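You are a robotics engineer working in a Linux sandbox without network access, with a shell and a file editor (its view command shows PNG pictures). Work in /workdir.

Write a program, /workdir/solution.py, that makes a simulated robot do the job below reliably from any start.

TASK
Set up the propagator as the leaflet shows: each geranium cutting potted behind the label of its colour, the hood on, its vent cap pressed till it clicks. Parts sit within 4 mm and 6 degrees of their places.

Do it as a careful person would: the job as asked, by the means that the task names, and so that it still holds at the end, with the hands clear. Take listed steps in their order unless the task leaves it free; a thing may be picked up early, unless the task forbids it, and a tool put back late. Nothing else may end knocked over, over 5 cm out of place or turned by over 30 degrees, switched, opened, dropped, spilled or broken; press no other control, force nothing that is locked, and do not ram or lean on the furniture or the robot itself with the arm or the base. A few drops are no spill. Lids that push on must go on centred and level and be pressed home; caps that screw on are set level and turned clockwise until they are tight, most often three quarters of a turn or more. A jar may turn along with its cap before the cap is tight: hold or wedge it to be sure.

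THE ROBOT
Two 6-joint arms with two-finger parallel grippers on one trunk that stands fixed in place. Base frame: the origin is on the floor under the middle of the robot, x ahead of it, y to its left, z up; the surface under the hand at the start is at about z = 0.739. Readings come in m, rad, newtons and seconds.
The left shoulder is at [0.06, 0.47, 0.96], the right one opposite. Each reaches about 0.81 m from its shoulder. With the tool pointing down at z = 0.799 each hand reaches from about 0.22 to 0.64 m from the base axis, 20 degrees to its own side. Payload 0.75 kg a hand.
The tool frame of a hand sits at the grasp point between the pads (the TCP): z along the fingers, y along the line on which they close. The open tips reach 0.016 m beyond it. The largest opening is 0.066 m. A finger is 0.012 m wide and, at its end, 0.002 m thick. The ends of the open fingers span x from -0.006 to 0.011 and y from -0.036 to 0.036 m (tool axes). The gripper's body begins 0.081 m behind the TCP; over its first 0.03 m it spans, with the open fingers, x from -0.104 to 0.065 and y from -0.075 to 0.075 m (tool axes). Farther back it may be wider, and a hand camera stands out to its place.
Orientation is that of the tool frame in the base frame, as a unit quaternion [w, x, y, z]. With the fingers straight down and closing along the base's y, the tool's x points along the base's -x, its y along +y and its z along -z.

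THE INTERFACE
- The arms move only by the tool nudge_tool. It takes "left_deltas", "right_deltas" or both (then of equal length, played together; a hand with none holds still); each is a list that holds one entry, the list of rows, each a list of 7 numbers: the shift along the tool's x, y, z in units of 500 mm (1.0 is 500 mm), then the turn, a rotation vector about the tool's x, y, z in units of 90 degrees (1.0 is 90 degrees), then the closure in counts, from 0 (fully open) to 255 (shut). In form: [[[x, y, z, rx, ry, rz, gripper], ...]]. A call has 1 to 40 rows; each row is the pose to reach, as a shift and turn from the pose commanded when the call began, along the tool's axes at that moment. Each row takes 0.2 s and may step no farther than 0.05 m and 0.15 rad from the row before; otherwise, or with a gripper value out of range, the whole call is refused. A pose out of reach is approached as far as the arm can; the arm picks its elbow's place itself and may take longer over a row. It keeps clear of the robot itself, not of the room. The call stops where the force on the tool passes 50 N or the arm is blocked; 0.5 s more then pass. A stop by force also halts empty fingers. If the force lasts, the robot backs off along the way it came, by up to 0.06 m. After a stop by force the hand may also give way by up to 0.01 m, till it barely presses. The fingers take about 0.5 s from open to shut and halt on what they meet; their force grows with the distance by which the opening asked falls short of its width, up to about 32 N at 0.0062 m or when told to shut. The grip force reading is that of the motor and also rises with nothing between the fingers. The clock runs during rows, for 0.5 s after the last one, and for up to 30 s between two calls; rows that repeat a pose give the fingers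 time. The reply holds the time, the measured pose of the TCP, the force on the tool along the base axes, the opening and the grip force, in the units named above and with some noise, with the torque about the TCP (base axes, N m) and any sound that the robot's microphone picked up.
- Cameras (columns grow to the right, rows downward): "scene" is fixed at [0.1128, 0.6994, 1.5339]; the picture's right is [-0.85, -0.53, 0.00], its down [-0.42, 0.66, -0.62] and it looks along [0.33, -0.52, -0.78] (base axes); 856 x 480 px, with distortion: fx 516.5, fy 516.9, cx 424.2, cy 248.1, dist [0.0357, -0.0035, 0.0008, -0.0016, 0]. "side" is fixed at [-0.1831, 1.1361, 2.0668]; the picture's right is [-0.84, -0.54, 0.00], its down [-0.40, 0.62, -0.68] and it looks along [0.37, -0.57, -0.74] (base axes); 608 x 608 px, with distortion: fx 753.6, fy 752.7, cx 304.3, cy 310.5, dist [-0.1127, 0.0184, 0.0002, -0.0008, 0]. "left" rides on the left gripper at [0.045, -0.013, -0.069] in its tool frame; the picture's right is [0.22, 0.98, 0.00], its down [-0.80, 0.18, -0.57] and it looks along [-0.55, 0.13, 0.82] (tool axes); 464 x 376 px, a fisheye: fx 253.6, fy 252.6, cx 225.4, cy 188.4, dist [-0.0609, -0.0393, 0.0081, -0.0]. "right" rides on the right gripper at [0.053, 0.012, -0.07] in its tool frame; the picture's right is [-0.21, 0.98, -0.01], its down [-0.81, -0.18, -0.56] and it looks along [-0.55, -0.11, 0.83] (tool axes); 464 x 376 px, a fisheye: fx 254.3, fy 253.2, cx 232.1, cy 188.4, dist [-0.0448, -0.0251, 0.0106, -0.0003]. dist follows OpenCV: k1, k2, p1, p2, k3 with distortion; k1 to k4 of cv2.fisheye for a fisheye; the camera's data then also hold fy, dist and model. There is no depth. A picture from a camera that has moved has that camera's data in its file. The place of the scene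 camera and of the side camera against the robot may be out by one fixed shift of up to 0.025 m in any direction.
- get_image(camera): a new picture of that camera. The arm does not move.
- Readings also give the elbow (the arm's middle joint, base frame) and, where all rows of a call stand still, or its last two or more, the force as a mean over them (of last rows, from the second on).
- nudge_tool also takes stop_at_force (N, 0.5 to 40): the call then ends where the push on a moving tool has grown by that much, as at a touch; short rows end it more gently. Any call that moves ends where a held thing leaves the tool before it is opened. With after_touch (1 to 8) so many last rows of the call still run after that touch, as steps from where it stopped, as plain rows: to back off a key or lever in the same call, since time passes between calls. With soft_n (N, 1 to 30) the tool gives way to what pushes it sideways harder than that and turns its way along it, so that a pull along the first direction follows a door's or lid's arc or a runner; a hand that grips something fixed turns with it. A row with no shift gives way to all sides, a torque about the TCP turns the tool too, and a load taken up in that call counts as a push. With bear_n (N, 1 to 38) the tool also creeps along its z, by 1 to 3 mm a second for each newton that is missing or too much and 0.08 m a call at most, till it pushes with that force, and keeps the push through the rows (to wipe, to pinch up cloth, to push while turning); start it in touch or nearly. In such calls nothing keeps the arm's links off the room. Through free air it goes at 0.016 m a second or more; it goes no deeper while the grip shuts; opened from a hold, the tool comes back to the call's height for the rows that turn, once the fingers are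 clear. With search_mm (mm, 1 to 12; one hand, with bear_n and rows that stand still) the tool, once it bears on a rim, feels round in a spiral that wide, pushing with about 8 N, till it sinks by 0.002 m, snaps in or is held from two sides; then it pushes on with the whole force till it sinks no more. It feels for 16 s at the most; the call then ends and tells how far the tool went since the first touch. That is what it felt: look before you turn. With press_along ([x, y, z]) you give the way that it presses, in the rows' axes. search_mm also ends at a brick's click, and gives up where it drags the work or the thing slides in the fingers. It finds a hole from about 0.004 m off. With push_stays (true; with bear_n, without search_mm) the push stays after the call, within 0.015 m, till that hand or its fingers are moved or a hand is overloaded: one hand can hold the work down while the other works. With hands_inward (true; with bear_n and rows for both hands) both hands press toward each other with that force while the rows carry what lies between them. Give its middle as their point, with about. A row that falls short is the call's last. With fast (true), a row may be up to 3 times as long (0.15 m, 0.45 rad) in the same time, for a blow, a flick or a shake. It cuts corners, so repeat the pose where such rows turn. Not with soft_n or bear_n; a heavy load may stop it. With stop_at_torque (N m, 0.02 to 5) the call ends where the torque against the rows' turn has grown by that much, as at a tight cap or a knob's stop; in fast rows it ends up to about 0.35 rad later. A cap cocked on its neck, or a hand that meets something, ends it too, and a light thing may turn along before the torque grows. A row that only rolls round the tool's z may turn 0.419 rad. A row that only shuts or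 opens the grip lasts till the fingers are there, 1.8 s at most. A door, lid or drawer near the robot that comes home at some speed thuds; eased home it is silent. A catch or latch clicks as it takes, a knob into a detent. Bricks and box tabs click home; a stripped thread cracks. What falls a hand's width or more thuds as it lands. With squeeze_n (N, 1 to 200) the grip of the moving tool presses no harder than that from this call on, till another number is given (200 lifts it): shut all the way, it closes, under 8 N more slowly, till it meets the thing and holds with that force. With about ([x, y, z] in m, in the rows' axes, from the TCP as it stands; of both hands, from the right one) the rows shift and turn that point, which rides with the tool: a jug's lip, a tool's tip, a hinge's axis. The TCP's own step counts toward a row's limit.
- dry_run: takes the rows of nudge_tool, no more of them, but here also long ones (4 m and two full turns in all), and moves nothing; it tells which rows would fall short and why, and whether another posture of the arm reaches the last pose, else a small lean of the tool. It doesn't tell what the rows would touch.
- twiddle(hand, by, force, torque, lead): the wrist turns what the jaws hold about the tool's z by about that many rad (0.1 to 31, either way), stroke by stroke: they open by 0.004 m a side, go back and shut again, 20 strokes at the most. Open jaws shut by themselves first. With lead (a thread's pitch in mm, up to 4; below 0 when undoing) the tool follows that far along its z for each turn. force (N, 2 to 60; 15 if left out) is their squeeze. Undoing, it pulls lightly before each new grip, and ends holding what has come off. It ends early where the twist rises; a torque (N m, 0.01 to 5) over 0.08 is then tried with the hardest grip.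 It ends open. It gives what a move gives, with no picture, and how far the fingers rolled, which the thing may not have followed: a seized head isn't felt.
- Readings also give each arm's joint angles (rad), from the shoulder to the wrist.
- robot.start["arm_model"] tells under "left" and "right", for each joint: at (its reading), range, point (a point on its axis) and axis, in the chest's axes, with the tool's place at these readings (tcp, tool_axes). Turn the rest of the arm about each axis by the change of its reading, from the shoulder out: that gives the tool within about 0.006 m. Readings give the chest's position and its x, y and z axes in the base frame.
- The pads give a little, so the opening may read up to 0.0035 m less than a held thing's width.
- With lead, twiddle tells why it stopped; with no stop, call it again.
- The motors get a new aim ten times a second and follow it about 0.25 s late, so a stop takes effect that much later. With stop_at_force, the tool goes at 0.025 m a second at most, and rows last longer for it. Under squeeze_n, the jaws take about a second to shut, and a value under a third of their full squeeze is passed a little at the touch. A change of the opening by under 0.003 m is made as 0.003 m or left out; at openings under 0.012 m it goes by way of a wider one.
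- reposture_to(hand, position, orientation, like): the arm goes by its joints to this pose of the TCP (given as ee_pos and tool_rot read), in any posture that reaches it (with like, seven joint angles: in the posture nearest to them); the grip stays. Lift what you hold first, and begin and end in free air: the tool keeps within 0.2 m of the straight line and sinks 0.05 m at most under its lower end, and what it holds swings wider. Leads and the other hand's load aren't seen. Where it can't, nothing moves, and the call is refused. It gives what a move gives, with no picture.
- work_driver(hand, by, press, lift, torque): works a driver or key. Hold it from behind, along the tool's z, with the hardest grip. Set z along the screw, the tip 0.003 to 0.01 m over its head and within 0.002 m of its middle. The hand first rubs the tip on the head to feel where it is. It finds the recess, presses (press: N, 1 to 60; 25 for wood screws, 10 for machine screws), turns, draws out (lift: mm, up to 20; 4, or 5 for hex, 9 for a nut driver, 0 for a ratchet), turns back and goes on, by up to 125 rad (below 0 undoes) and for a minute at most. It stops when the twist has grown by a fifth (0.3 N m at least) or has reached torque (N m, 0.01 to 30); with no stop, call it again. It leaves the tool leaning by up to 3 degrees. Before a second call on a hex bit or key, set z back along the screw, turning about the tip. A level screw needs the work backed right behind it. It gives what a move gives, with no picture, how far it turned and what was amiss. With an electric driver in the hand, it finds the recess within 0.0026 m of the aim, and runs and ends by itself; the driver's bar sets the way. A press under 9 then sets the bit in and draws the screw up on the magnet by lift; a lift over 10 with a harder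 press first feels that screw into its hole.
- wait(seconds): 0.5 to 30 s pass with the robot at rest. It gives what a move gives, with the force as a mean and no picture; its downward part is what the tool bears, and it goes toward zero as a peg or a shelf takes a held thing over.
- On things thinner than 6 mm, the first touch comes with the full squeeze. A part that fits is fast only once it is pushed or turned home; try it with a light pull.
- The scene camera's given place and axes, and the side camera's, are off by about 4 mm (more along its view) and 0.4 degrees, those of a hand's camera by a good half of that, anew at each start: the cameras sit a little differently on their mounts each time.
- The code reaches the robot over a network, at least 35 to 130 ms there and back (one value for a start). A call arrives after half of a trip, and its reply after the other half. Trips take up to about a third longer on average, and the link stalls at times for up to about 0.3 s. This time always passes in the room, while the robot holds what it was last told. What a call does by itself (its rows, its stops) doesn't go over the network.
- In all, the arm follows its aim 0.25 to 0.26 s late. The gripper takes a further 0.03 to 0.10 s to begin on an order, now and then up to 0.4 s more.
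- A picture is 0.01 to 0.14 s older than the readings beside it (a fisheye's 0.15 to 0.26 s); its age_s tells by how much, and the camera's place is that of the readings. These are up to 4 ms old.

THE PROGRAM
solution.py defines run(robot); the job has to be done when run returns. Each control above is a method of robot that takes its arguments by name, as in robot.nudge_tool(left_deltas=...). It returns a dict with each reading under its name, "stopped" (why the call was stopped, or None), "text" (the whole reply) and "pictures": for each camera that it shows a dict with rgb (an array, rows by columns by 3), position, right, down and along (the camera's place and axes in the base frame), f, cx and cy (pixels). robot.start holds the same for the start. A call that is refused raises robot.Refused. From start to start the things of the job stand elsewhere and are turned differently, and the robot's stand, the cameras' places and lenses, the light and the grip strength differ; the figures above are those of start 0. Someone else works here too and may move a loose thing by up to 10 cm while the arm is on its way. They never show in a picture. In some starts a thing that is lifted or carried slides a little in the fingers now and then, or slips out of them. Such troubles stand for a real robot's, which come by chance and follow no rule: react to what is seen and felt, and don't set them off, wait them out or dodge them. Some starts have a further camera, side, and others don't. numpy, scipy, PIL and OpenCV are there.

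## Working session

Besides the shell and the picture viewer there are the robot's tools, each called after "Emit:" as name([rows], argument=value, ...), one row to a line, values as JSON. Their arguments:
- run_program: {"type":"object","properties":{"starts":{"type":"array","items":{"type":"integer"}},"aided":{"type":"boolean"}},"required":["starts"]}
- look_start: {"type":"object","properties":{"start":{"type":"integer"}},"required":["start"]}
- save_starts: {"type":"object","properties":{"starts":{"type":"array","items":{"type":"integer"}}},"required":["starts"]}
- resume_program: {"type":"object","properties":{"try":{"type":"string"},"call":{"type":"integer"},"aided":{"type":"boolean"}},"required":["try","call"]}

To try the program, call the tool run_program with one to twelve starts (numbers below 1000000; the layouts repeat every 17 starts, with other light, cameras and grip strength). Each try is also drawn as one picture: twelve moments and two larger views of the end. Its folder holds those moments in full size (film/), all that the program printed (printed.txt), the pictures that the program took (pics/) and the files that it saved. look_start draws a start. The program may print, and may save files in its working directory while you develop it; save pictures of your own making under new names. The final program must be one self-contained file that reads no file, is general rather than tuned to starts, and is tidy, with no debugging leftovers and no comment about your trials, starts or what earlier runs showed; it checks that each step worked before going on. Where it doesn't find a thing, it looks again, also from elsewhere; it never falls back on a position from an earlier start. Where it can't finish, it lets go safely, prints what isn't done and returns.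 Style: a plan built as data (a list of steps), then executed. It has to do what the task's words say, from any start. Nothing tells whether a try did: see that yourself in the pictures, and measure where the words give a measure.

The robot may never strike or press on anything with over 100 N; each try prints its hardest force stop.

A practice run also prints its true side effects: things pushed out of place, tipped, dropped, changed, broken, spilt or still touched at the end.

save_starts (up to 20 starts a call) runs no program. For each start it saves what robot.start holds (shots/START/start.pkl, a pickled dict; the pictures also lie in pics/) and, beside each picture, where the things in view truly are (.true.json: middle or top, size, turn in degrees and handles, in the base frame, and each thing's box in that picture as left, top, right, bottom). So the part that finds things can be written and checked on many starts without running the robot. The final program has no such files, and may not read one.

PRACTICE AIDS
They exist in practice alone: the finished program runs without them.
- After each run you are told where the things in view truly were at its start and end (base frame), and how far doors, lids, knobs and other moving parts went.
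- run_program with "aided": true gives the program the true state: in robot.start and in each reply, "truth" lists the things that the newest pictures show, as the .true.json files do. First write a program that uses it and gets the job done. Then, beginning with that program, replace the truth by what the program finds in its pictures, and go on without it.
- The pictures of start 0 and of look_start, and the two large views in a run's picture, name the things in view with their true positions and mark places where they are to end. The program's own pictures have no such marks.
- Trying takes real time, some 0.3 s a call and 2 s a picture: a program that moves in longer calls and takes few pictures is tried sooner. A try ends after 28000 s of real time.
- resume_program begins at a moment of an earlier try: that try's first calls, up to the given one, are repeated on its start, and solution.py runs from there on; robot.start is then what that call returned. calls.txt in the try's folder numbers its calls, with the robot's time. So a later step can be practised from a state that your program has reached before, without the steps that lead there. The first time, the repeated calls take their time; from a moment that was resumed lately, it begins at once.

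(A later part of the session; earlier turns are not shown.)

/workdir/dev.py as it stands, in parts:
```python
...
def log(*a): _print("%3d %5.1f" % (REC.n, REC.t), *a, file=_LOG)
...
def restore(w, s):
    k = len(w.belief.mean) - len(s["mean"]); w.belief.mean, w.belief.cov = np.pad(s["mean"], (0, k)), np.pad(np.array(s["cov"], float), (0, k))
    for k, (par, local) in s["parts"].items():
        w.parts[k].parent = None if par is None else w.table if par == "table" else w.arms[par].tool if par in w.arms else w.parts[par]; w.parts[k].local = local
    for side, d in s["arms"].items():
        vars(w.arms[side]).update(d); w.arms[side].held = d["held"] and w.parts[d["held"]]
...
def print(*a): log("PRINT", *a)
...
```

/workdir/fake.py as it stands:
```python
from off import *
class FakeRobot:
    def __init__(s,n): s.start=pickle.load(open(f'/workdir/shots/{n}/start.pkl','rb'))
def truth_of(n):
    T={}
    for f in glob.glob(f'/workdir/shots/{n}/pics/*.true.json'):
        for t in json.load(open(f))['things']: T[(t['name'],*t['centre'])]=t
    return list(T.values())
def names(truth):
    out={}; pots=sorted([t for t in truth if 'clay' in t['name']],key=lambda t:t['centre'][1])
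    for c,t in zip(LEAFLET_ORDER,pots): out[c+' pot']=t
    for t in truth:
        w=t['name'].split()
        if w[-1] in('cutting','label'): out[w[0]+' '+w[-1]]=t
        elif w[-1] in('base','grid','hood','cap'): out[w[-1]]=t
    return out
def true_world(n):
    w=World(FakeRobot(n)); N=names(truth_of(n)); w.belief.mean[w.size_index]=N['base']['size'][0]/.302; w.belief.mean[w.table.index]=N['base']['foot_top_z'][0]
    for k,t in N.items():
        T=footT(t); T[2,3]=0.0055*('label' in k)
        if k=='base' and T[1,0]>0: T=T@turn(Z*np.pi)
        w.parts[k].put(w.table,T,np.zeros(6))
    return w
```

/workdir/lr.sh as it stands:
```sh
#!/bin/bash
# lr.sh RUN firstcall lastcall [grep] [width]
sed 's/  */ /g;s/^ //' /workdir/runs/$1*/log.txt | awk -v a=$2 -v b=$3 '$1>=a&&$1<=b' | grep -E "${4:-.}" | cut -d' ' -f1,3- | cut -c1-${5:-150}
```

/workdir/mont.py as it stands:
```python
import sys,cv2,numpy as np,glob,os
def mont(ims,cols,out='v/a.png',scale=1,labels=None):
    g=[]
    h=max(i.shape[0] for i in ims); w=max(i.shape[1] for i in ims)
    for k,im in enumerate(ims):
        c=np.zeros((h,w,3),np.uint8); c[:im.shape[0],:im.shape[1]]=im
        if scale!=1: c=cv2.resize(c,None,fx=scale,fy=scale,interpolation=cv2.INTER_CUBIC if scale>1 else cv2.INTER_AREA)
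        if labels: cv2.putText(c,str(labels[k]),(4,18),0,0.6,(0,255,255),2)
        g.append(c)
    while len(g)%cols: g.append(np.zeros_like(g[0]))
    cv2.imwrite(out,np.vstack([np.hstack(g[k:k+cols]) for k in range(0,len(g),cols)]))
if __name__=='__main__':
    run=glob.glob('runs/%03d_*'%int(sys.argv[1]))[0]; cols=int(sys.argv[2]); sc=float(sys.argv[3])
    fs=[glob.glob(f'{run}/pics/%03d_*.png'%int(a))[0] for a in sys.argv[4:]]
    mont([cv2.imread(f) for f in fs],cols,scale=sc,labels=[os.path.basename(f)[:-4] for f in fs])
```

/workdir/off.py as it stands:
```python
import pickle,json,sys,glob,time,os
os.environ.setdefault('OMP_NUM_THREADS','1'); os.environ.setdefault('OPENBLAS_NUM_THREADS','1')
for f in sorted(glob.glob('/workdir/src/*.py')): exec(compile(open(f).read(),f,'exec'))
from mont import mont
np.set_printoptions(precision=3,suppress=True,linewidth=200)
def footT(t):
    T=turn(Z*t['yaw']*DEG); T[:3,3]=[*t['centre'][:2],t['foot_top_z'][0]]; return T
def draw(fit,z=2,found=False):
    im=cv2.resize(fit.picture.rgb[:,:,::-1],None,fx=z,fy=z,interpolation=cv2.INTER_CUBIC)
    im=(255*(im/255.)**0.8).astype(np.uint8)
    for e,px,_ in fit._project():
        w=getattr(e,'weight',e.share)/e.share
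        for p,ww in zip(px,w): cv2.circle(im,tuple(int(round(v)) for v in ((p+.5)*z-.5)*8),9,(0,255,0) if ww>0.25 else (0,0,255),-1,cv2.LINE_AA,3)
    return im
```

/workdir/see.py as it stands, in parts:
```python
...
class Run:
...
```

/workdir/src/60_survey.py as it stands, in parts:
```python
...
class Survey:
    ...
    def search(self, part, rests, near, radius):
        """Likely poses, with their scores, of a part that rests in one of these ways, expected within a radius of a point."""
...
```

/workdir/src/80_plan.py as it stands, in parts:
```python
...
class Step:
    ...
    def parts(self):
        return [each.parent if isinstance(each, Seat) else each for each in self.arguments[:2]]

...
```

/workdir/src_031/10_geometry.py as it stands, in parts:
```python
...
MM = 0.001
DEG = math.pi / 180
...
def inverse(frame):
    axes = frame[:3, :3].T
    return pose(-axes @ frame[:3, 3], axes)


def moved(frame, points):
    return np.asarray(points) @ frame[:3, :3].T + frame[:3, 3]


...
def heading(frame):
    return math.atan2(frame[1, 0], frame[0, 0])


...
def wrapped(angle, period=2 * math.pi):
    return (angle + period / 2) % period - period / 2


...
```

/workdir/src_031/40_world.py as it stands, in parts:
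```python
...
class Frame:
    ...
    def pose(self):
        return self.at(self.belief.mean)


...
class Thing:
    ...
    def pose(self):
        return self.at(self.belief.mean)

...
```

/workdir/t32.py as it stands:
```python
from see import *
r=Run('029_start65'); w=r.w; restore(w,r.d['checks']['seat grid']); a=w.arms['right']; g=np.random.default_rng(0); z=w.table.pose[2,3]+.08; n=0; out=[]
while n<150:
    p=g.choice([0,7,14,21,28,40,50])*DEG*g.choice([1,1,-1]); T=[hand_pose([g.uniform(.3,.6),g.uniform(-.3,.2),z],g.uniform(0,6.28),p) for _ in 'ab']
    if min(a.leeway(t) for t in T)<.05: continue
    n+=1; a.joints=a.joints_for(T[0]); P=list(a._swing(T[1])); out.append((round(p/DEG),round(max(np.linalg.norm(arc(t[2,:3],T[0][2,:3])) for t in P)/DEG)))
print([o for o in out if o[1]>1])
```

```bash
cd /workdir && grep -v "  move" runs/032_start108/log.txt | sed -n 1,28p | sed 's/  */ /g' | cut -c1-170; cat see.py t16.py; python see.py 032_start108 2 1 1 2 3 4
```

```text
 0 0.0 === CHECKPOINT survey
 9 13.1 look#2 s grid n4 0.99 err[ 2.1 -12.3 10.3] yaw-0 tilt 0/0
 12 20.5 look#3 r grid n1 0.73 err[ 2.3 -19.8 5.5] yaw-1 tilt 0/0
 14 22.9 look#4 r base n3 0.57 grid:0.3 pink pot:0.1 err[-2.8 15.1 3.4] yaw0 tilt 0/0
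 16 26.1 look#5 r base n4 0.53 grid:0.4 red pot:0.2 pink pot:0.1 err[-5.4 14.1 5.1] yaw0 tilt 0/0
 18 30.6 look#6 r base n2 0.45 grid:0.3 err[-5.4 14.1 5.1] yaw0 tilt 0/0
 20 33.2 look#7 r base n2 0.41 grid:0.3 err[-5.4 14.1 5.1] yaw0 tilt 0/0
 20 33.2 look#7 r right finger n2 0.92 
 24 41.9 look#8 l base n6 0.84 err[-4.3 18.3 -0.5] yaw-0 tilt 0/0
 26 44.5 look#9 l base n4 0.65 err[-5. 18.4 1. ] yaw-0 tilt 0/0
 28 47.1 look#10 l base n5 0.77 base:0.3 err[-4.8 19.1 -0.9] yaw-0 tilt 0/0
 30 51.6 look#11 l base n5 0.79 base:0.4 err[-4. 19.2 -0.2] yaw-0 tilt 0/0
 32 54.2 look#12 l base n3 0.81 err[-4.7 19.6 0.5] yaw-0 tilt 0/0
 34 57.3 look#13 l base n6 0.80 base:0.4 err[-5.1 19.9 0.2] yaw-0 tilt 0/0
 34 57.3 look#13 l left finger n2 0.89 
 34 57.3 FIND hood 0.41+0.60 err[ 2.7 -13.6 0.1] yaw0 tilt 0/0 of 0.41+0.60 0.38+0.59 0.35+0.63 0.23+0.59 0.23+0.13 0.22+0.17 0.22+0.18 0.21+0.18
 34 57.3 FIND rack 0.72+0.79 of 0.72+0.79 0.64+0.72
 34 57.3 FIND cap 0.76+0.74 err[-5.6 19.6 -0.2] yaw0 tilt 0/0 of 0.76+0.74
 34 57.3 FIND red cutting 0.75+0.74 err[-5. 20.8 0.3] yaw0 tilt 0/0 of 0.75+0.74
 34 57.3 FIND pink cutting 0.65+0.94 err[-7.6 17.8 0.3] yaw0 tilt 0/0 of 0.65+0.94
 34 57.3 FIND purple cutting 0.61+0.83 err[-5.2 18.6 0.3] yaw0 tilt 0/0 of 0.61+0.83
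 34 57.3 FIND white cutting 0.75+0.81 err[-5.6 17.2 0.3] yaw0 tilt 0/0 of 0.75+0.81
 34 57.3 FIND red label 0.76+0.96 err[ 1.4 -12.6 0.5] yaw-3 tilt 0/0 of 0.76+0.96
 34 57.3 FIND pink label 0.69+0.95 err[ 1.4 -13.1 0.7] yaw-0 tilt 0/0 of 0.69+0.95
 34 57.3 FIND purple label 0.78+1.00 err[ 1.7 -13.3 0.2] yaw-1 tilt 0/0 of 0.78+1.00
 34 57.3 FIND white label 0.64+0.93 err[ 1.7 -13.3 0.4] yaw0 tilt 0/0 of 0.64+0.93
 34 57.3 === CHECKPOINT seat grid
 34 57.3 ROUTE grid 0.3 ('left', 0, 0.0, False) 0s
from off import *
_s=open('/workdir/dev.py').read(); exec(_s[_s.index('def six('):_s.index('SNAPS = {}')])
class Run:
    def __init__(s,run):
        s.dir=sorted(glob.glob(f'/workdir/runs/{run}*'),key=len)[0]; s.d=pickle.load(open(s.dir+'/dev.pkl','rb')); s.start=s.d['start']; s.w=World(s)
        s.files=sorted((f for f in glob.glob(s.dir+'/pics/*.png') if not os.path.basename(f).startswith('000')),key=lambda f:int(os.path.basename(f).split('_')[0]))
        s.truths=[c[2].get('truth') for c in s.d['calls'] if c[0]=='get_image']
    def pic(s,n,after=False):
        cam,a,b=s.d['snaps'][n]; f=s.files[n-1]; assert cam in f,(f,cam); j=json.load(open(f[:-4]+'.json')); j['rgb']=cv2.imread(f)[:,:,::-1].copy()
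        restore(s.w,{**b,'cov':a['cov']} if after and b else a); return s.w.situate(Picture(cam,j))
if __name__=='__main__':
    r=Run(sys.argv[1]); ims=[]
    for a in sys.argv[4:]:
        raw=a.endswith('r'); p=r.pic(int(a.rstrip('r')),True); f=Fit(r.w,p,[] if raw else r.w.known())
        for e,px,_ in f._project(): fo,c=e.locate(px,2); e.weight=e.share*(c>0)*(np.linalg.norm(fo-px,axis=1)<1.2)
        ims.append(draw(f,float(sys.argv[3])))
    mont(ims,int(sys.argv[2]),labels=sys.argv[4:])
# replay the first survey of runs offline
from t14 import *
import re
def replay(run):
    r=Run(run); _,N=survey_pics(r); n=len(_); snaps=r.d['snaps']; w=World(r); L=Lookout(w); pics=[]; o=[]; info={}
    for k in range(1,n+1):
        cam,a,b=snaps[k]; f=r.files[k-1]; j=json.load(open(f[:-4]+'.json')); j['rgb']=cv2.imread(f)[:,:,::-1].copy()
        for s,arm in w.arms.items(): arm.joints,arm.gap=a['arms'][s]['joints'],a['arms'][s]['gap']; arm.forget_jitter()
        pics.append(w.situate(Picture(cam,j))); L.register(pics[-1])
        if cam in w.arms and (k==n or snaps[k+1][0]!=cam): w.fit(pics[-1],w.arms[cam].fingers)
    search,adopt=Survey.search,L.adopt; S=[]
    def s2(*a): x=search(*a); S.extend(x); return x
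    def a2(p,part,place): x=adopt(p,part,place); info.setdefault(part.name,[]).append(([sc for sc,T in S if T is place][0],x)); return x
    Survey.search,L.adopt=s2,a2; L.find(pics,[p for p in w.parts.values() if not p.parent]); Survey.search=search
    off=w.parts['base'].middle-N['base']['centre']
    for k,p in w.parts.items():
        short=''.join(x[:2] for x in k.split())
        if not p.parent: o.append(short.upper()+'=NONE'+str(np.round(info.get(k,[]),2).tolist())); continue
        e=min(np.linalg.norm(p.middle-off-t['centre']) for q,t in N.items() if q==k or q[-3:]==k[-3:]=='pot')/MM if k in N else 0
        if k in info and (sum(info[k][-1])<1.25 or info[k][-1][1]<.7) or e>6: o.append(short+(':%.0f+%.0f'%tuple(np.array(info[k][-1])*100) if k in info else '')+('(%.0f)'%(100*sorted(map(sum,info[k][:-1]))[-2]) if len(info.get(k,[]))>2 else '')+(' ERR%.0f'%e)*int(e>6))
    print(run,*o,flush=True); return w,pics
if __name__=='__main__':
    for a in sys.argv[1:]:
        for d in sorted(glob.glob(f'runs/{a}*')): os.path.exists(d+'/dev.pkl') and replay(os.path.basename(d))
import resource; print(resource.getrusage(0).ru_maxrss//1000,"MB")
```

View /workdir/v/a.png

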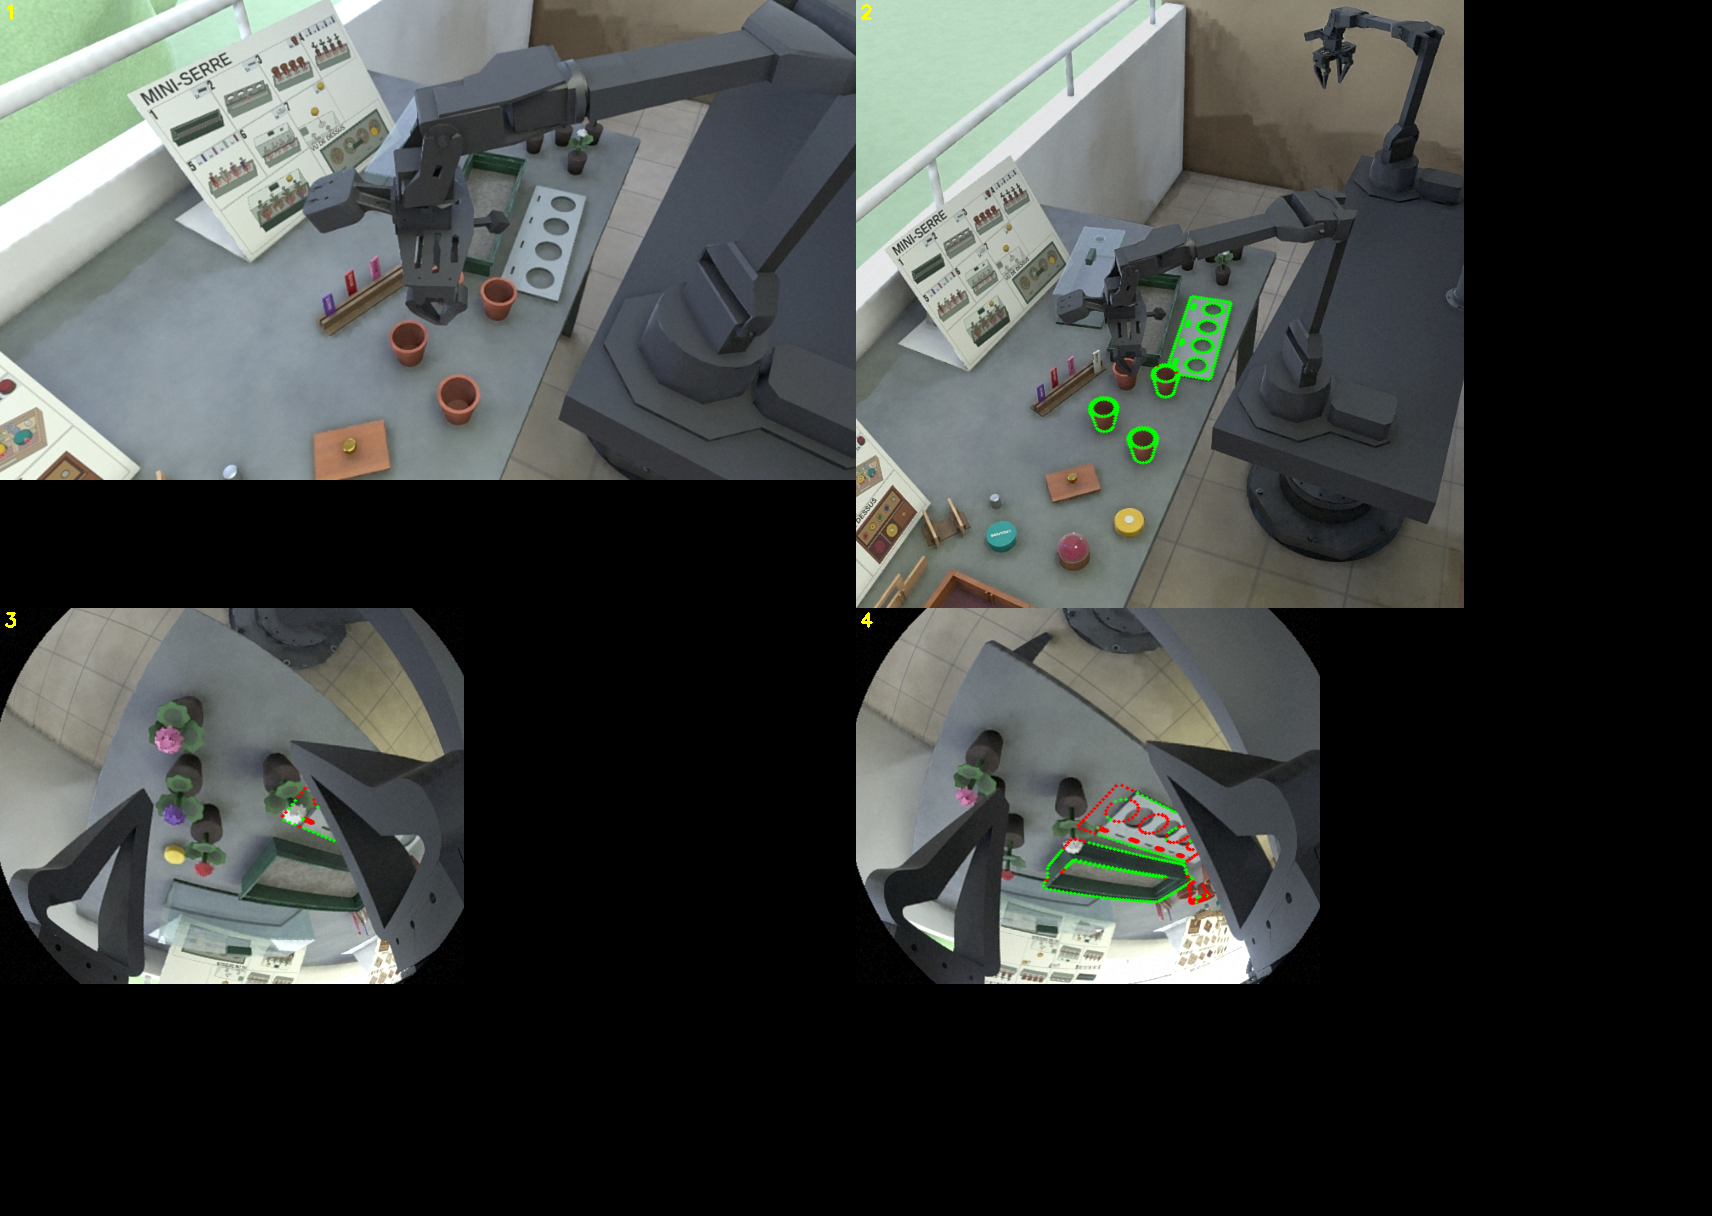

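```bash
cd /workdir; cat t14.py | head -30; cat off.py | head -30; ls -d runs/*/dev.pkl | wc -l; for r in runs/02[0-9]* runs/03* runs/019*; do [ -f $r/dev.pkl ] && echo -n "$(basename $r):$(grep -c 'FIND' $r/log.txt) "; done
```

```text
# colour statistics at true places, in survey pictures of runs
from see import *
from fake import names
import collections
def survey_pics(r):
    log=open(r.dir+'/log.txt').read().split('CHECKPOINT seat')[0]; import re
    N=max(map(int,re.findall(r'look#(\d+)',log)))
    pics=[r.pic(n) for n in range(1,N+1)]
    T={}
    for tt in [r.start.get('truth')]+r.truths[:N]:
        for t in tt or []: T[(t['name'],*np.round(t['centre'],2)) if 'clay' in t['name'] else t['name']]=t
    return pics,names(list(T.values()))
if __name__=='__main__':
  for run in sys.argv[1:]:
    r=Run(run); pics,N=survey_pics(r); w=r.w; off=w.parts['base'].middle-N['base']['centre']; L=Lookout(w)
    for k,t in N.items():
        p=w.parts[k]
        if not p.parent:
            p.lay(w.table,pose(off)@footT(t)); p.doubt(2,2)
            for q in pics: w.fit(q,[p],.6)
    views=[View(w,q) for q in pics]; print(run)
    for k,p in w.parts.items():
        if p.kind in (LABEL,CUTTING) and p.parent:
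            o=collections.defaultdict(list)
            pts=np.array([(x,0,z) for x in (-6,6) for z in (32,40,48,56)]) if p.kind is LABEL else p.shape.swatches[0][1][:,:3]
            for v in views:
                px,seen=v.locate(moved(p.model,pts))
                if seen.all() and (p.kind is CUTTING or abs(unit(v.camera[:3,3]-p.middle)@p.pose[:3,1])>.25): o[v.picture.name[:2]].append([np.median(lookup(f.astype(np.float32),px)) for f in v.features])
            print('  ',k,*['%s %.0f/%.2f/%.2f'%(c,*np.median(x,0)) for c,x in o.items()])
import pickle,json,sys,glob,time,os
os.environ.setdefault('OMP_NUM_THREADS','1'); os.environ.setdefault('OPENBLAS_NUM_THREADS','1')
for f in sorted(glob.glob('/workdir/src/*.py')): exec(compile(open(f).read(),f,'exec'))
from mont import mont
np.set_printoptions(precision=3,suppress=True,linewidth=200)
def footT(t):
    T=turn(Z*t['yaw']*DEG); T[:3,3]=[*t['centre'][:2],t['foot_top_z'][0]]; return T
def draw(fit,z=2,found=False):
    im=cv2.resize(fit.picture.rgb[:,:,::-1],None,fx=z,fy=z,interpolation=cv2.INTER_CUBIC)
    im=(255*(im/255.)**0.8).astype(np.uint8)
    for e,px,_ in fit._project():
        w=getattr(e,'weight',e.share)/e.share
        for p,ww in zip(px,w): cv2.circle(im,tuple(int(round(v)) for v in ((p+.5)*z-.5)*8),9,(0,255,0) if ww>0.25 else (0,0,255),-1,cv2.LINE_AA,3)
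    return im
70
020_start27:0 021_start27:0 022_start20:7 023_start20:2 024_start27:13 024_start28:19 024_start36:19 024_start39:20 024_start41:13 024_start42:18 024_start48:18 024_start52:19 025_start27:0 026_start27:0 027_start31:0 028_start31:0 029_start32:11 029_start44:11 029_start54:11 029_start56:11 029_start59:11 029_start65:13 029_start69:12 029_start70:11 032_start103:12 032_start104:11 032_start105:15 032_start108:12 032_start113:12 032_start115:12 032_start116:12 032_start117:11 019_start20:18 019_start23:12 019_start26:12 019_start27:14 019_start28:17 019_start30:15 019_start31:11 019_start33:11 
```

```bash
cd /workdir && ./lr.sh 032_start105 34 60 "look|COLOUR|FIND|PRINT" 110 | tail -9; ./lr.sh 032_start113 345 520 "look.*label|INSERT|SLIDE|shut|ROUTE|SEAT" 100 | head -70
```

```text
36 look#15 l grid n1 1.00 err[ 2. -4.6 0.9] yaw-0 tilt 0/0
38 look#16 l grid n1 1.00 err[ 2. -5.1 1.1] yaw-0 tilt 0/0
43 look#17 l grid n1 1.00 err[ 2.1 -4.6 0.7] yaw0 tilt 0/0
46 look#18 l base n0 None err[ 0.9 -6.1 1.1] yaw-0 tilt 0/0
46 COLOUR base 0.00
46 PRINT seat grid: the base is not where it was
58 FIND base 0.93+0.94 err[ 1.4 -6.1 1.2] yaw-0 tilt 0/0 of 0.93+0.94
347 SEAT pink label True [-0.4 1.2 -0.3] 0 err[ 0.1 -1. 1.1] yaw1 tilt 0/0
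347 ROUTE white label 4.1 ('left', 14, 0.0, False) 0s
350 look#94 l white label n1 0.76 err[ 1.5 -0.5 0.7] yaw1 tilt 0/0
353 look#95 l white label n1 0.94 err[ 2.2 -1.5 0.7] yaw1 tilt 0/0
355 look#96 l white label n1 0.86 err[ 2.4 -1.2 0.9] yaw0 tilt 0/0
358 shut gap 1.6
360 look#97 l white label n1 0.67 err[ 1.7 -0.5 1.5] yaw0 tilt 0/1
364 look#98 l white label n1 0.78 err[ 0.4 -2. 2.8] yaw-1 tilt 1/1
366 look#99 l white label n1 0.91 err[ 0.9 -1. 1.8] yaw-0 tilt 10/8
371 INSERT white label False [ 2.9 7.1 27.4]
373 look#100 l white label n1 0.91 err[-0.3 -2.2 2.2] yaw-1 tilt 1/2
375 look#101 l white label n1 0.96 err[-0.2 -1.5 1.9] yaw-1 tilt 10/8
380 INSERT white label False [ 1.3 9.8 27.5]
382 look#102 l white label n1 0.75 err[-0.1 -1.3 2.3] yaw-0 tilt 1/2
384 look#103 l white label n1 1.00 err[-0.1 -1.3 2.6] yaw-1 tilt 10/8
386 look#104 l white label n1 1.00 err[ 0.1 -2.1 1.9] yaw-0 tilt 10/8
388 look#105 l white label n1 0.91 err[ 0.4 -1.5 2.3] yaw-0 tilt 10/8
393 INSERT white label False [ 1.2 4.6 26.7]
395 look#106 l white label n1 0.74 err[ 1. -1.1 2.2] yaw-1 tilt 0/2
397 look#107 l white label n1 0.91 err[ 1. -1.8 1.8] yaw-0 tilt 10/8
399 look#108 l white label n1 1.00 err[ 0.6 -1.6 2.1] yaw-0 tilt 10/8
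401 look#109 l white label n1 0.96 err[ 0.5 -1.3 2.3] yaw-0 tilt 10/9
406 INSERT white label False [ 3.2 5.8 27.4]
408 look#110 l white label n1 0.77 err[ 0.4 -0.4 1.6] yaw-0 tilt 0/1
410 look#111 l white label n1 1.00 err[ 0.4 -0.5 2. ] yaw-0 tilt 9/9
412 look#112 l white label n1 1.00 err[ 0.5 -0.8 1.5] yaw-0 tilt 10/9
414 look#113 l white label n1 1.00 err[ 0.3 -0.6 1.5] yaw-0 tilt 10/9
419 INSERT white label False [ 2.3 6.8 26.5]
421 look#114 l white label n1 0.63 err[ 0.1 -1.5 1.1] yaw-0 tilt 1/0
423 look#115 l white label n1 0.89 err[-0.2 -1.5 1.8] yaw-0 tilt 10/10
425 look#116 l white label n1 1.00 err[-0.4 -0.4 1.4] yaw-0 tilt 10/10
427 look#117 l base n5 0.81 red label:0.5 err[ 0.1 -1.7 -0.1] yaw-0 tilt 0/0
427 look#117 l white label n1 0.95 err[ 0.4 -1.1 1.8] yaw-0 tilt 10/10
432 INSERT white label False [ 1.1 6. 26.5]
449 look#123 l white label n1 0.71 err[ 0.9 -2. 3.2] yaw-0 tilt 1/0
451 look#124 l white label n1 0.92 err[ 0.8 -1.9 3.1] yaw-0 tilt 10/9
456 INSERT white label False [ 2.1 7. 27.8]
458 look#125 l white label n1 0.83 err[ 0.7 -1.1 3.1] yaw-0 tilt 1/1
460 look#126 l white label n1 0.96 err[ 0.2 -1.1 2.9] yaw0 tilt 10/9
462 look#127 l white label n1 0.95 err[ 0.5 -1.7 2.9] yaw-0 tilt 10/9
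464 look#128 l white label n1 0.96 err[ 0.3 -0.9 3.1] yaw-0 tilt 10/9
471 INSERT white label True [-0.9 1.2 3.4]
475 SEAT white label True [-0.4 3.6 0.3] 3 err[ 1.4 -1. 1.3] yaw1 tilt 3/0
475 ROUTE cap 16.4 ('left', 28, 0.0, False) 3s
481 SEAT grid True [0.4 0.2 1.3] 0 err[-0.9 -1.4 2.2] yaw-0 tilt 0/0
481 SEAT grid True [0.4 0.2 1.3] 0 err[-0.9 -1.4 2.2] yaw-0 tilt 0/0
481 SEAT purple pot True [-0.1 1. 0.5] 1 err[-0.4 -2. 2.5] yaw0 tilt 1/0
481 SEAT purple pot True [-0.1 1. 0.5] 1 err[-0.4 -2. 2.5] yaw0 tilt 1/0
481 SEAT pink pot True [-0.1 0.6 0.3] 1 err[-0.3 -1.4 2.3] yaw0 tilt 1/0
481 SEAT pink pot True [-0.1 0.6 0.3] 1 err[-0.3 -1.4 2.3] yaw0 tilt 1/0
481 SEAT white pot True [ 0.1 1.3 -0.4] 2 err[ 0.6 -2.2 1.7] yaw0 tilt 2/0
481 SEAT white pot True [ 0.1 1.3 -0.4] 2 err[ 0.6 -2.2 1.7] yaw0 tilt 2/0
481 SEAT red pot True [-0.5 0.8 -0.3] 2 err[ 0. -1.1 1.8] yaw0 tilt 2/0
481 SEAT red pot True [-0.5 0.8 -0.3] 2 err[ 0. -1.1 1.8] yaw0 tilt 2/0
481 SEAT red cutting True [ 0. -0. 0.] 2 err[ 2.4 -2.7 1.9] yaw0 tilt 2/0
481 SEAT red cutting True [ 0. -0. 0.] 2 err[ 2.4 -2.7 1.9] yaw0 tilt 2/0
481 SEAT white cutting True [0. 0. 0.] 2 err[-3.2 0.2 1.8] yaw0 tilt 2/0
481 SEAT white cutting True [0. 0. 0.] 2 err[-3.2 0.2 1.8] yaw0 tilt 2/0
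481 SEAT pink cutting True [-0. -0. 0.] 1 err[ 1.2 -2.2 2.4] yaw0 tilt 1/0
481 SEAT pink cutting True [-0. -0. 0.] 1 err[ 1.2 -2.2 2.4] yaw0 tilt 1/0
481 SEAT purple cutting True [ 0. 0. -0.] 1 err[-3.7 -0.9 2.6] yaw0 tilt 1/0
481 SEAT purple cutting True [ 0. 0. -0.] 1 err[-3.7 -0.9 2.6] yaw0 tilt 1/0
481 SEAT red label True [-0.1 -0.4 -1.9] 1 err[-0.9 -1.8 -0.1] yaw-0 tilt 1/0
481 SEAT red label True [-0.1 -0.4 -1.9] 1 err[-0.9 -1.8 -0.1] yaw-0 tilt 1/0
481 SEAT purple label True [-0.7 1.1 0.5] 1 err[-0.1 -2. 2.1] yaw-0 tilt 1/0
481 SEAT purple label True [-0.7 1.1 0.5] 1 err[-0.1 -2. 2.1] yaw-0 tilt 1/0
481 SEAT pink label True [-0.2 0.8 0.1] 0 err[-0.4 -1.9 1.8] yaw1 tilt 0/0
481 SEAT pink label True [-0.2 0.8 0.1] 0 err[-0.4 -1.9 1.8] yaw1 tilt 0/0
481 SEAT white label False [-2.7 3.1 -0.6] 3 err[ 0.4 -0.1 1.1] yaw0 tilt 3/0
481 ROUTE white label 20.9 ('left', 7, 20, False) 0s
```

```bash
cd /workdir && cat > t33.py <<'E'
# label inserts: believed-minus-true error of label against grid at the last picture before each insert
from see import *
import re
rows=[]
for a in sys.argv[1:]:
  for d in sorted(glob.glob(f'runs/{a}*')):
    if not os.path.exists(d+'/dev.pkl'): continue
    r=Run(os.path.basename(d)); w=r.w; last=None; k=0; prev=None
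    for l in open(d+'/log.txt'):
        m=re.search(r'look#(\d+)',l)
        if m: last=int(m[1])
        m=re.search(r'INSERT (\w+) label (\w+)',l)
        if m:
            cam,s,b=r.d['snaps'][last]; restore(w,{**b,'cov':s['cov']}); T={t['name']:t for t in r.truths[last-1]}
            p,g=w.parts[m[1]+' label'],w.parts['grid']; k=k+1 if prev==m[1] else 0; prev=m[1]
            try: e=(p.middle-T[m[1]+' plant label']['centre'])-(g.middle-T['pot grid']['centre'])
            except KeyError: continue
            dyaw=wrapped(heading(g.pose)-T['pot grid']['yaw']*DEG); loc=moved(inverse(g.pose),p.middle)
            e=e@g.pose[:3,:3]/MM; e[1]-=dyaw*loc[0]/MM
            arm=w.arms[cam]; tilt=(inverse(g.pose)@arm.tool.pose)[:3,2]
            rows.append((d[5:],m[1],k,m[2]=='True',*e,*tilt[:2],cam[0]))
import collections
for c in ('red','white','pink','purple'):
    x=np.array([r[2:7] for r in rows if r[1]==c],float); f=x[x[:,0]==0]
    print(c,len(f),'first ok %.2f'%f[:,1].mean(),'all ok %.2f'%x[:,1].mean(),'mean',f[:,2:].mean(0).round(2),'sd',f[:,2:].std(0).round(2))
for r in rows:
    if not r[3] or r[2]: print(r[0],r[1][:2],r[2],int(r[3]),*['%.1f'%v for v in r[4:9]],r[9],end=' | ')
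x=np.array([r[3:7] for r in rows],float); print()
for j,n in ((1,'along'),(2,'across'),(3,'z')):
    b=np.clip(np.round(x[:,j]*2)/2,-2,2); print(n,*['%.1f:%d/%d'%(v,x[b==v,0].sum(),(b==v).sum()) for v in np.unique(b)])
E
python t33.py 019 024 029 032; python - <<'E'
import pickle
d=pickle.load(open('/workdir/runs/032_start113/dev.pkl','rb'))
print([t for t in d['start']['truth'] if 'label' in t['name']][0])
E
```

```text
red 26 first ok 0.69 all ok 0.76 mean [-0.13 -0.48 -0.95] sd [0.58 0.84 0.95]
white 27 first ok 0.74 all ok 0.56 mean [ 0.26 -0.15 -0.4 ] sd [0.74 0.52 0.96]
pink 26 first ok 0.77 all ok 0.79 mean [ 0.27  0.02 -0.57] sd [0.7  0.45 0.74]
purple 27 first ok 0.81 all ok 0.82 mean [ 0.49  0.19 -0.37] sd [0.94 0.78 0.64]
019_start20 pi 0 0 2.0 0.4 -1.3 0.4 0.0 l | 019_start20 pi 1 0 1.4 -0.5 -1.8 0.4 -0.0 l | 019_start20 pi 2 1 1.7 -1.1 -1.6 0.4 0.0 l | 019_start27 re 0 0 -0.4 -1.7 -1.8 0.3 0.0 l | 019_start27 re 1 1 -0.3 1.2 -1.0 0.3 0.0 l | 019_start30 pu 0 0 0.9 -0.3 -0.7 0.6 -0.0 l | 019_start30 pu 1 1 1.3 -0.6 -0.3 0.6 0.0 l | 019_start31 pi 0 0 0.1 -0.5 -1.1 0.5 0.0 l | 019_start31 pi 1 1 -0.6 0.4 -0.3 0.5 0.0 l | 019_start33 pu 0 0 2.1 0.0 -0.4 0.3 0.0 l | 019_start33 pu 1 1 0.5 0.2 -0.6 0.3 0.0 l | 019_start33 wh 0 0 -0.1 -0.1 -0.7 -0.1 0.0 l | 019_start33 wh 1 1 0.2 0.0 0.0 -0.1 0.0 l | 019_start33 re 0 0 -0.4 -0.3 -0.8 -0.0 -0.0 l | 019_start33 re 1 1 -1.0 -0.2 -0.7 -0.1 0.0 l | 024_start27 re 0 0 0.1 -0.0 0.9 0.3 0.0 l | 024_start27 re 1 1 -0.2 0.1 -0.1 0.3 -0.0 l | 024_start39 pu 0 0 -0.2 0.4 -0.2 -0.2 0.5 l | 024_start39 pu 1 1 0.2 -0.5 -0.3 -0.2 0.5 l | 024_start39 wh 0 0 0.5 0.3 -0.5 0.1 0.0 l | 024_start39 wh 1 1 0.7 -0.3 -0.5 0.1 -0.0 l | 024_start39 re 0 0 0.4 0.3 -0.4 -0.1 -0.0 l | 024_start39 re 1 1 0.5 0.6 -0.3 -0.1 -0.0 l | 024_start41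 pi 0 0 0.6 0.5 -1.3 0.3 -0.0 l | 024_start41 pi 1 1 1.0 0.5 -0.9 0.3 0.0 l | 024_start52 wh 0 0 1.0 -0.4 0.5 0.3 -0.0 l | 024_start52 wh 1 1 0.8 -0.0 -0.8 0.3 0.0 l | 029_start32 pi 0 0 -0.6 -0.0 -0.6 0.5 0.0 l | 029_start32 pi 1 1 0.5 -0.8 -0.1 0.5 -0.0 l | 029_start44 re 0 0 -1.0 -0.9 -2.3 -0.1 0.0 l | 029_start44 re 1 1 -0.1 -0.4 -1.8 -0.1 0.0 l | 029_start56 wh 0 0 -0.5 -0.1 -1.5 -0.1 0.0 l | 029_start56 wh 1 1 -0.2 -0.0 -2.6 -0.1 -0.0 l | 029_start56 pi 0 0 -1.3 -0.8 -1.0 0.1 0.0 l | 029_start56 pi 1 1 -0.1 -0.6 -1.6 0.1 0.0 l | 029_start65 wh 0 0 0.8 0.2 0.2 0.5 0.0 l | 029_start65 wh 1 0 0.6 0.4 0.4 0.5 -0.0 l | 029_start65 wh 2 0 0.7 -0.0 0.5 0.5 -0.0 l | 029_start65 wh 3 1 0.9 0.4 0.1 0.5 0.0 l | 029_start70 wh 0 0 -1.9 -1.3 3.2 0.5 0.0 l | 029_start70 wh 1 0 -1.8 -0.7 1.8 0.5 -0.0 l | 029_start70 wh 2 0 -2.0 0.7 5.6 0.5 0.0 l | 029_start70 wh 3 0 -2.9 -0.5 4.4 0.6 -0.0 l | 029_start70 wh 4 0 -3.6 -0.7 2.4 0.6 0.0 l | 029_start70 wh 5 0 -2.5 -0.6 4.0 0.5 -0.0 l | 029_start70 wh 6 1 -2.4 -0.6 3.1 0.5 -0.0 l | 032_start104 re 0 0 0.2 0.8 -0.8 0.3 0.0 l | 032_start104 re 1 1 1.0 0.6 -1.5 0.3 -0.0 l | 032_start104 pu 0 0 0.9 -0.7 -0.4 0.6 -0.0 l | 032_start104 pu 1 0 0.3 0.7 -0.5 0.6 0.0 l | 032_start104 pu 2 1 1.6 0.7 1.9 0.6 -0.0 l | 032_start105 pu 0 0 2.1 0.0 0.1 0.7 -0.0 l | 032_start105 pu 1 1 1.1 -1.3 0.0 0.7 -0.0 l | 032_start105 re 0 0 -0.4 0.1 -1.5 -0.0 0.0 l | 032_start105 re 1 1 1.4 0.9 -1.2 -0.0 0.0 l | 032_start113 re 0 0 -1.2 -1.3 -0.8 -0.2 0.0 l | 032_start113 re 1 1 -1.1 -0.8 -1.7 -0.2 0.0 l | 032_start113 wh 0 0 -0.2 -0.1 0.1 0.1 0.0 l | 032_start113 wh 1 0 -0.3 -0.2 0.3 0.1 0.0 l | 032_start113 wh 2 0 -0.4 0.3 0.7 0.1 0.0 l | 032_start113 wh 3 0 0.9 -0.6 0.8 0.1 0.0 l | 032_start113 wh 4 0 -0.1 -0.1 0.0 0.1 0.0 l | 032_start113 wh 5 0 0.1 0.2 0.3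 0.1 0.0 l | 032_start113 wh 6 0 0.5 0.1 1.6 0.1 0.0 l | 032_start113 wh 7 1 -0.4 -0.5 1.5 0.1 0.0 l | 032_start113 wh 8 0 -0.5 0.0 -0.3 -0.2 0.2 l | 032_start113 wh 9 0 0.8 0.3 0.6 -0.2 0.2 l | 032_start113 wh 10 1 0.2 -0.3 0.5 -0.1 0.2 l | 032_start116 pi 0 0 1.4 -0.3 0.1 0.5 0.0 l | 032_start116 pi 1 1 0.2 0.5 -1.4 0.5 0.0 l | 
along -2.0:1/7 -1.5:0/1 -1.0:9/11 -0.5:13/21 -0.0:34/42 0.5:24/31 1.0:15/21 1.5:8/10 2.0:3/6
across -2.0:1/1 -1.5:5/8 -1.0:14/16 -0.5:22/34 -0.0:31/46 0.5:18/28 1.0:15/16 1.5:1/1
z -2.0:9/12 -1.5:13/17 -1.0:24/29 -0.5:26/35 -0.0:22/28 0.5:7/14 1.0:1/3 1.5:3/4 2.0:2/8
{'name': 'red plant label', 'centre': [0.536, 0.499, 0.778], 'size': [0.017, 0.003, 0.058], 'yaw': 62.0, 'tilt': 0, 'foot_top_z': [0.749, 0.807]}
```

```bash
cd /workdir && ./lr.sh 032_start113 363 432 "move|INSERT" 120 | sed 's/move l //' | grep -v "\[.* 1[01][0-9]\.[0-9]*\] miss"; ./lr.sh 032_start113 459 471 "move|INSERT" 120 | sed 's/move l //'
```

```text
365 [436.5 290.4 82.4] miss [ 0.3 0.7 0.6 -0. 0.2 -0.1] F [ 1.7 -1.7 3.9]
367 [436.3 290.1 75.5] miss [ 1.2 0.6 3.3 -0.1 0. -0.2] F [ 2.1 -0.2 12.9]
368 [435. 290.2 74.6] miss [ 2.7 0.2 4.3 -0.3 -0.3 0.1] F [ 0.9 1.8 12.3]
369 [434.9 288. 74.6] miss [ 3.2 1.3 5.1 -0.3 -0.6 0.2] F [ 3.1 1.7 12. ]
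370 [435.5 296. 72.8] miss [ 2.7 -0.8 5.9 -0.3 -0.8 -0.2] F [ 6.7 -1. 4.5]
371 [436. 296.7 65.9] miss [ 5.5 -1.9 13. -1. -1.4 0.4] F [ 0.4 0.3 18.9]
371 INSERT white label False [ 2.9 7.1 27.4]
374 [434.8 290.1 82.3] miss [ 0.9 -0.7 0.8 -0.2 0.1 0.1] F [0. 0.1 2.1]
376 [434.7 290.4 75.2] miss [ 2.4 -1.7 4.4 -0.6 -0.2 0.2] F [ 2.8 -1.5 10.9]
377 [436. 290.3 74.3] miss [ 2. -2. 4.9 -0.5 -0.5 0.2] F [-4.5 1.1 12. ]
378 [435.9 288.1 74.3] miss [ 1.7 0.2 4.8 -0.4 -0.4 0.3] F [-7.1 4.2 8.1]
379 [436.2 296.1 72.5] miss [ 4.6 -1.1 6.4 -0.3 -0.8 0.1] F [ 6.1 -2.7 -0.2]
380 [435.7 296.9 65.6] miss [ 8.4 -1.5 13.2 -0.9 -1.6 0.8] F [ 2.6 0.5 22.1]
380 INSERT white label False [ 1.3 9.8 27.5]
383 [436.1 289.7 85.1] miss [ 1.4 -2. 1.7 -0.2 -0.3 -0.3] F [0.6 0. 2.5]
385 [435.3 291.5 83.8] miss [ 2.7 -1.9 2.6 -0.1 -0.3 -0. ] F [ 1.8 -1.2 4.1]
387 [434.8 291.5 83.3] miss [ 2.1 -2.1 2.2 -0.4 -0.4 -0. ] F [ 1.2 -0.7 2.9]
389 [434.4 291.7 76.6] miss [ 2.4 -2. 2.3 -0.3 -0.4 0. ] F [ 1.7 -0.8 3.9]
390 [433.1 291.8 76.4] miss [ 2.8 -1.8 2.8 -0.1 -0.7 0.1] F [ 8. -4. -0.2]
391 [433. 289.5 75.9] miss [ 2.4 -0.7 3.3 -0.3 -0.6 0. ] F [0.5 1. 5.7]
392 [433.6 297.5 74. ] miss [ 3.5 -1.6 5. -0.2 -0.7 0.1] F [ 8.4 -3.1 -0.7]
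393 [434.1 298.3 66.2] miss [ 5.2 -2.8 12. -0.7 -1.3 0.2] F [-2.3 1. 18.6]
393 INSERT white label False [ 1.2 4.6 26.7]
396 [435. 290.3 85.1] miss [ 1.5 -2.3 0.8 -0.3 -0.2 0. ] F [0.7 0.2 2.2]
398 [433.7 291.7 84.4] miss [ 2.6 -1.5 1.1 -0.1 -0.3 0.1] F [ 2.7 -1.7 3.2]
400 [433.1 291.9 84.2] miss [ 2.1 -1.9 2.5 -0.2 -0.4 0.2] F [ 1.8 -0.7 2.7]
402 [433.1 291.4 77. ] miss [ 2. -2.6 2.2 -0.4 -0.4 0.2] F [ 2.5 -0.6 3.7]
403 [434.4 291.3 76.4] miss [ 0.2 -2.1 0.7 -0.2 -0.1 0.1] F [-3.7 1.2 1.4]
404 [434.3 289.1 77.3] miss [-0.1 -1.2 -0.1 -0.1 0. 0.1] F [-7.6 4.6 0.6]
405 [434.5 297.1 76.5] miss [ 3. -2.5 2.2 -0.2 -0.5 0.2] F [ 8.2 -4.1 -2.6]
406 [434.1 297.8 67.3] miss [ 6.4 -4.3 11.6 -0.8 -1.3 0.5] F [ 2.1 -0.9 19.3]
406 INSERT white label False [ 3.2 5.8 27.4]
409 [436.2 288.9 81.2] miss [ 2. -1.3 1.5 -0.3 -0.1 -0.1] F [ 0.4 -0.2 2.8]
411 [435.3 290.1 80.2] miss [ 2.9 -1.7 3.1 -0.3 -0.5 0.2] F [ 3.3 -1.5 3.4]
413 [434.5 290.7 79.3] miss [ 2.4 -2.2 2.1 -0.3 -0.6 0. ] F [-0.4 -0.8 1.8]
415 [434.4 291.1 72.8] miss [ 3.2 -3.1 6.1 -0.6 -0.7 -0.1] F [ 0.3 -1.3 9. ]
416 [433.1 291.2 71.9] miss [ 4.9 -3.6 6.9 -0.6 -1.1 0. ] F [ 1.3 0.1 14.4]
417 [432.9 288.9 71.9] miss [ 4.7 -2. 6.8 -0.4 -1.1 -0. ] F [-1. 1.6 11.5]
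418 [433.6 297. 70.3] miss [ 5.5 -2.9 8.9 -0.5 -1.3 -0.1] F [ 7.7 -3.4 1.9]
419 [434.1 297.7 63.9] miss [ 7.2 -3.7 14.6 -1.1 -1.7 0.4] F [-2.2 0.6 19.3]
419 INSERT white label False [ 2.3 6.8 26.5]
420 [436.4 295.6 114. ] miss [ 0.4 -0.4 1.2 -0.1 -0.4 -0. ] F [-1.6 0.7 -6.5]
422 [435.4 288.2 87.5] miss [ 1.9 -1.7 3. -0.2 -0.3 0.1] F [ 3.2 -0.7 4.1]
424 [433.7 289.7 85.1] miss [ 2.9 -0.9 1.8 -0.3 -0.1 0.3] F [ 1.2 -0.4 3.6]
426 [433.4 289.8 85.1] miss [ 2.4 -1.1 1.7 -0.2 -0.1 0. ] F [ 2.6 -1.3 3.5]
428 [432.9 289.7 78.5] miss [ 2.5 -2.3 2.8 -0.5 -0.2 0.1] F [ 2.6 -0.7 3.5]
429 [434.2 289.7 78. ] miss [ 0.3 -1.8 1.2 -0.3 0.1 0.1] F [-4. 0.8 2.4]
430 [434. 287.4 79. ] miss [0.1 0.2 0.5 0.1 0.4 0.1] F [-4.9 1.6 2.3]
431 [434.3 295.5 78.2] miss [ 3.8 -0.8 2.2 -0.1 -0.3 0.1] F [ 6.6 -2.5 -1.7]
432 [433.9 296.3 68.8] miss [ 7.3 -2.1 9.6 -0.8 -1.1 0.4] F [ 4.6 -0.2 17.8]
432 INSERT white label False [ 1.1 6. 26.5]
459 [436.1 288.2 81.5] miss [ 0.7 -1.1 0.6 -0.1 0.1 -0.3] F [ 1.5 -0.2 3. ]
461 [435.3 289.4 80.8] miss [ 0.3 -2. -0. -0.2 -0.1 -0. ] F [ 1.8 -1.7 3.3]
463 [434.6 289.8 80.7] miss [ 1.6 -0.7 1.6 -0.1 -0.3 -0.1] F [1.1 0.1 2. ]
465 [434.6 289.6 73.6] miss [ 1.2 -0.5 1.7 -0.3 -0.1 0.1] F [ 1.7 -0.4 2.9]
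466 [435.9 289.5 73. ] miss [-0.2 -0.1 0.2 -0.1 0. -0. ] F [-6.6 3.3 0.2]
467 [435.8 287.3 74. ] miss [-1.1 1. -0.8 -0. 0.1 0.1] F [-5.7 2.8 1.1]
468 [436. 295.1 73.4] miss [ 0.9 -0.5 0.3 -0. -0.2 -0.2] F [ 6.8 -2.5 -2.9]
469 [435.6 295.9 66.1] miss [ 0.6 -1.1 0.7 -0.2 0.2 0. ] F [-0.1 -0.6 1.8]
470 [435.6 295.9 59.2] miss [ 1.2 -1. 1.4 -0.1 0.1 -0.1] F [ 2.5 -1. 3.6]
471 [435.6 295.9 52.3] miss [ 2.3 -0.4 1.6 -0.2 -0.2 0.2] F [ 2.5 -0.3 3. ]
471 INSERT white label True [-0.9 1.2 3.4]
```

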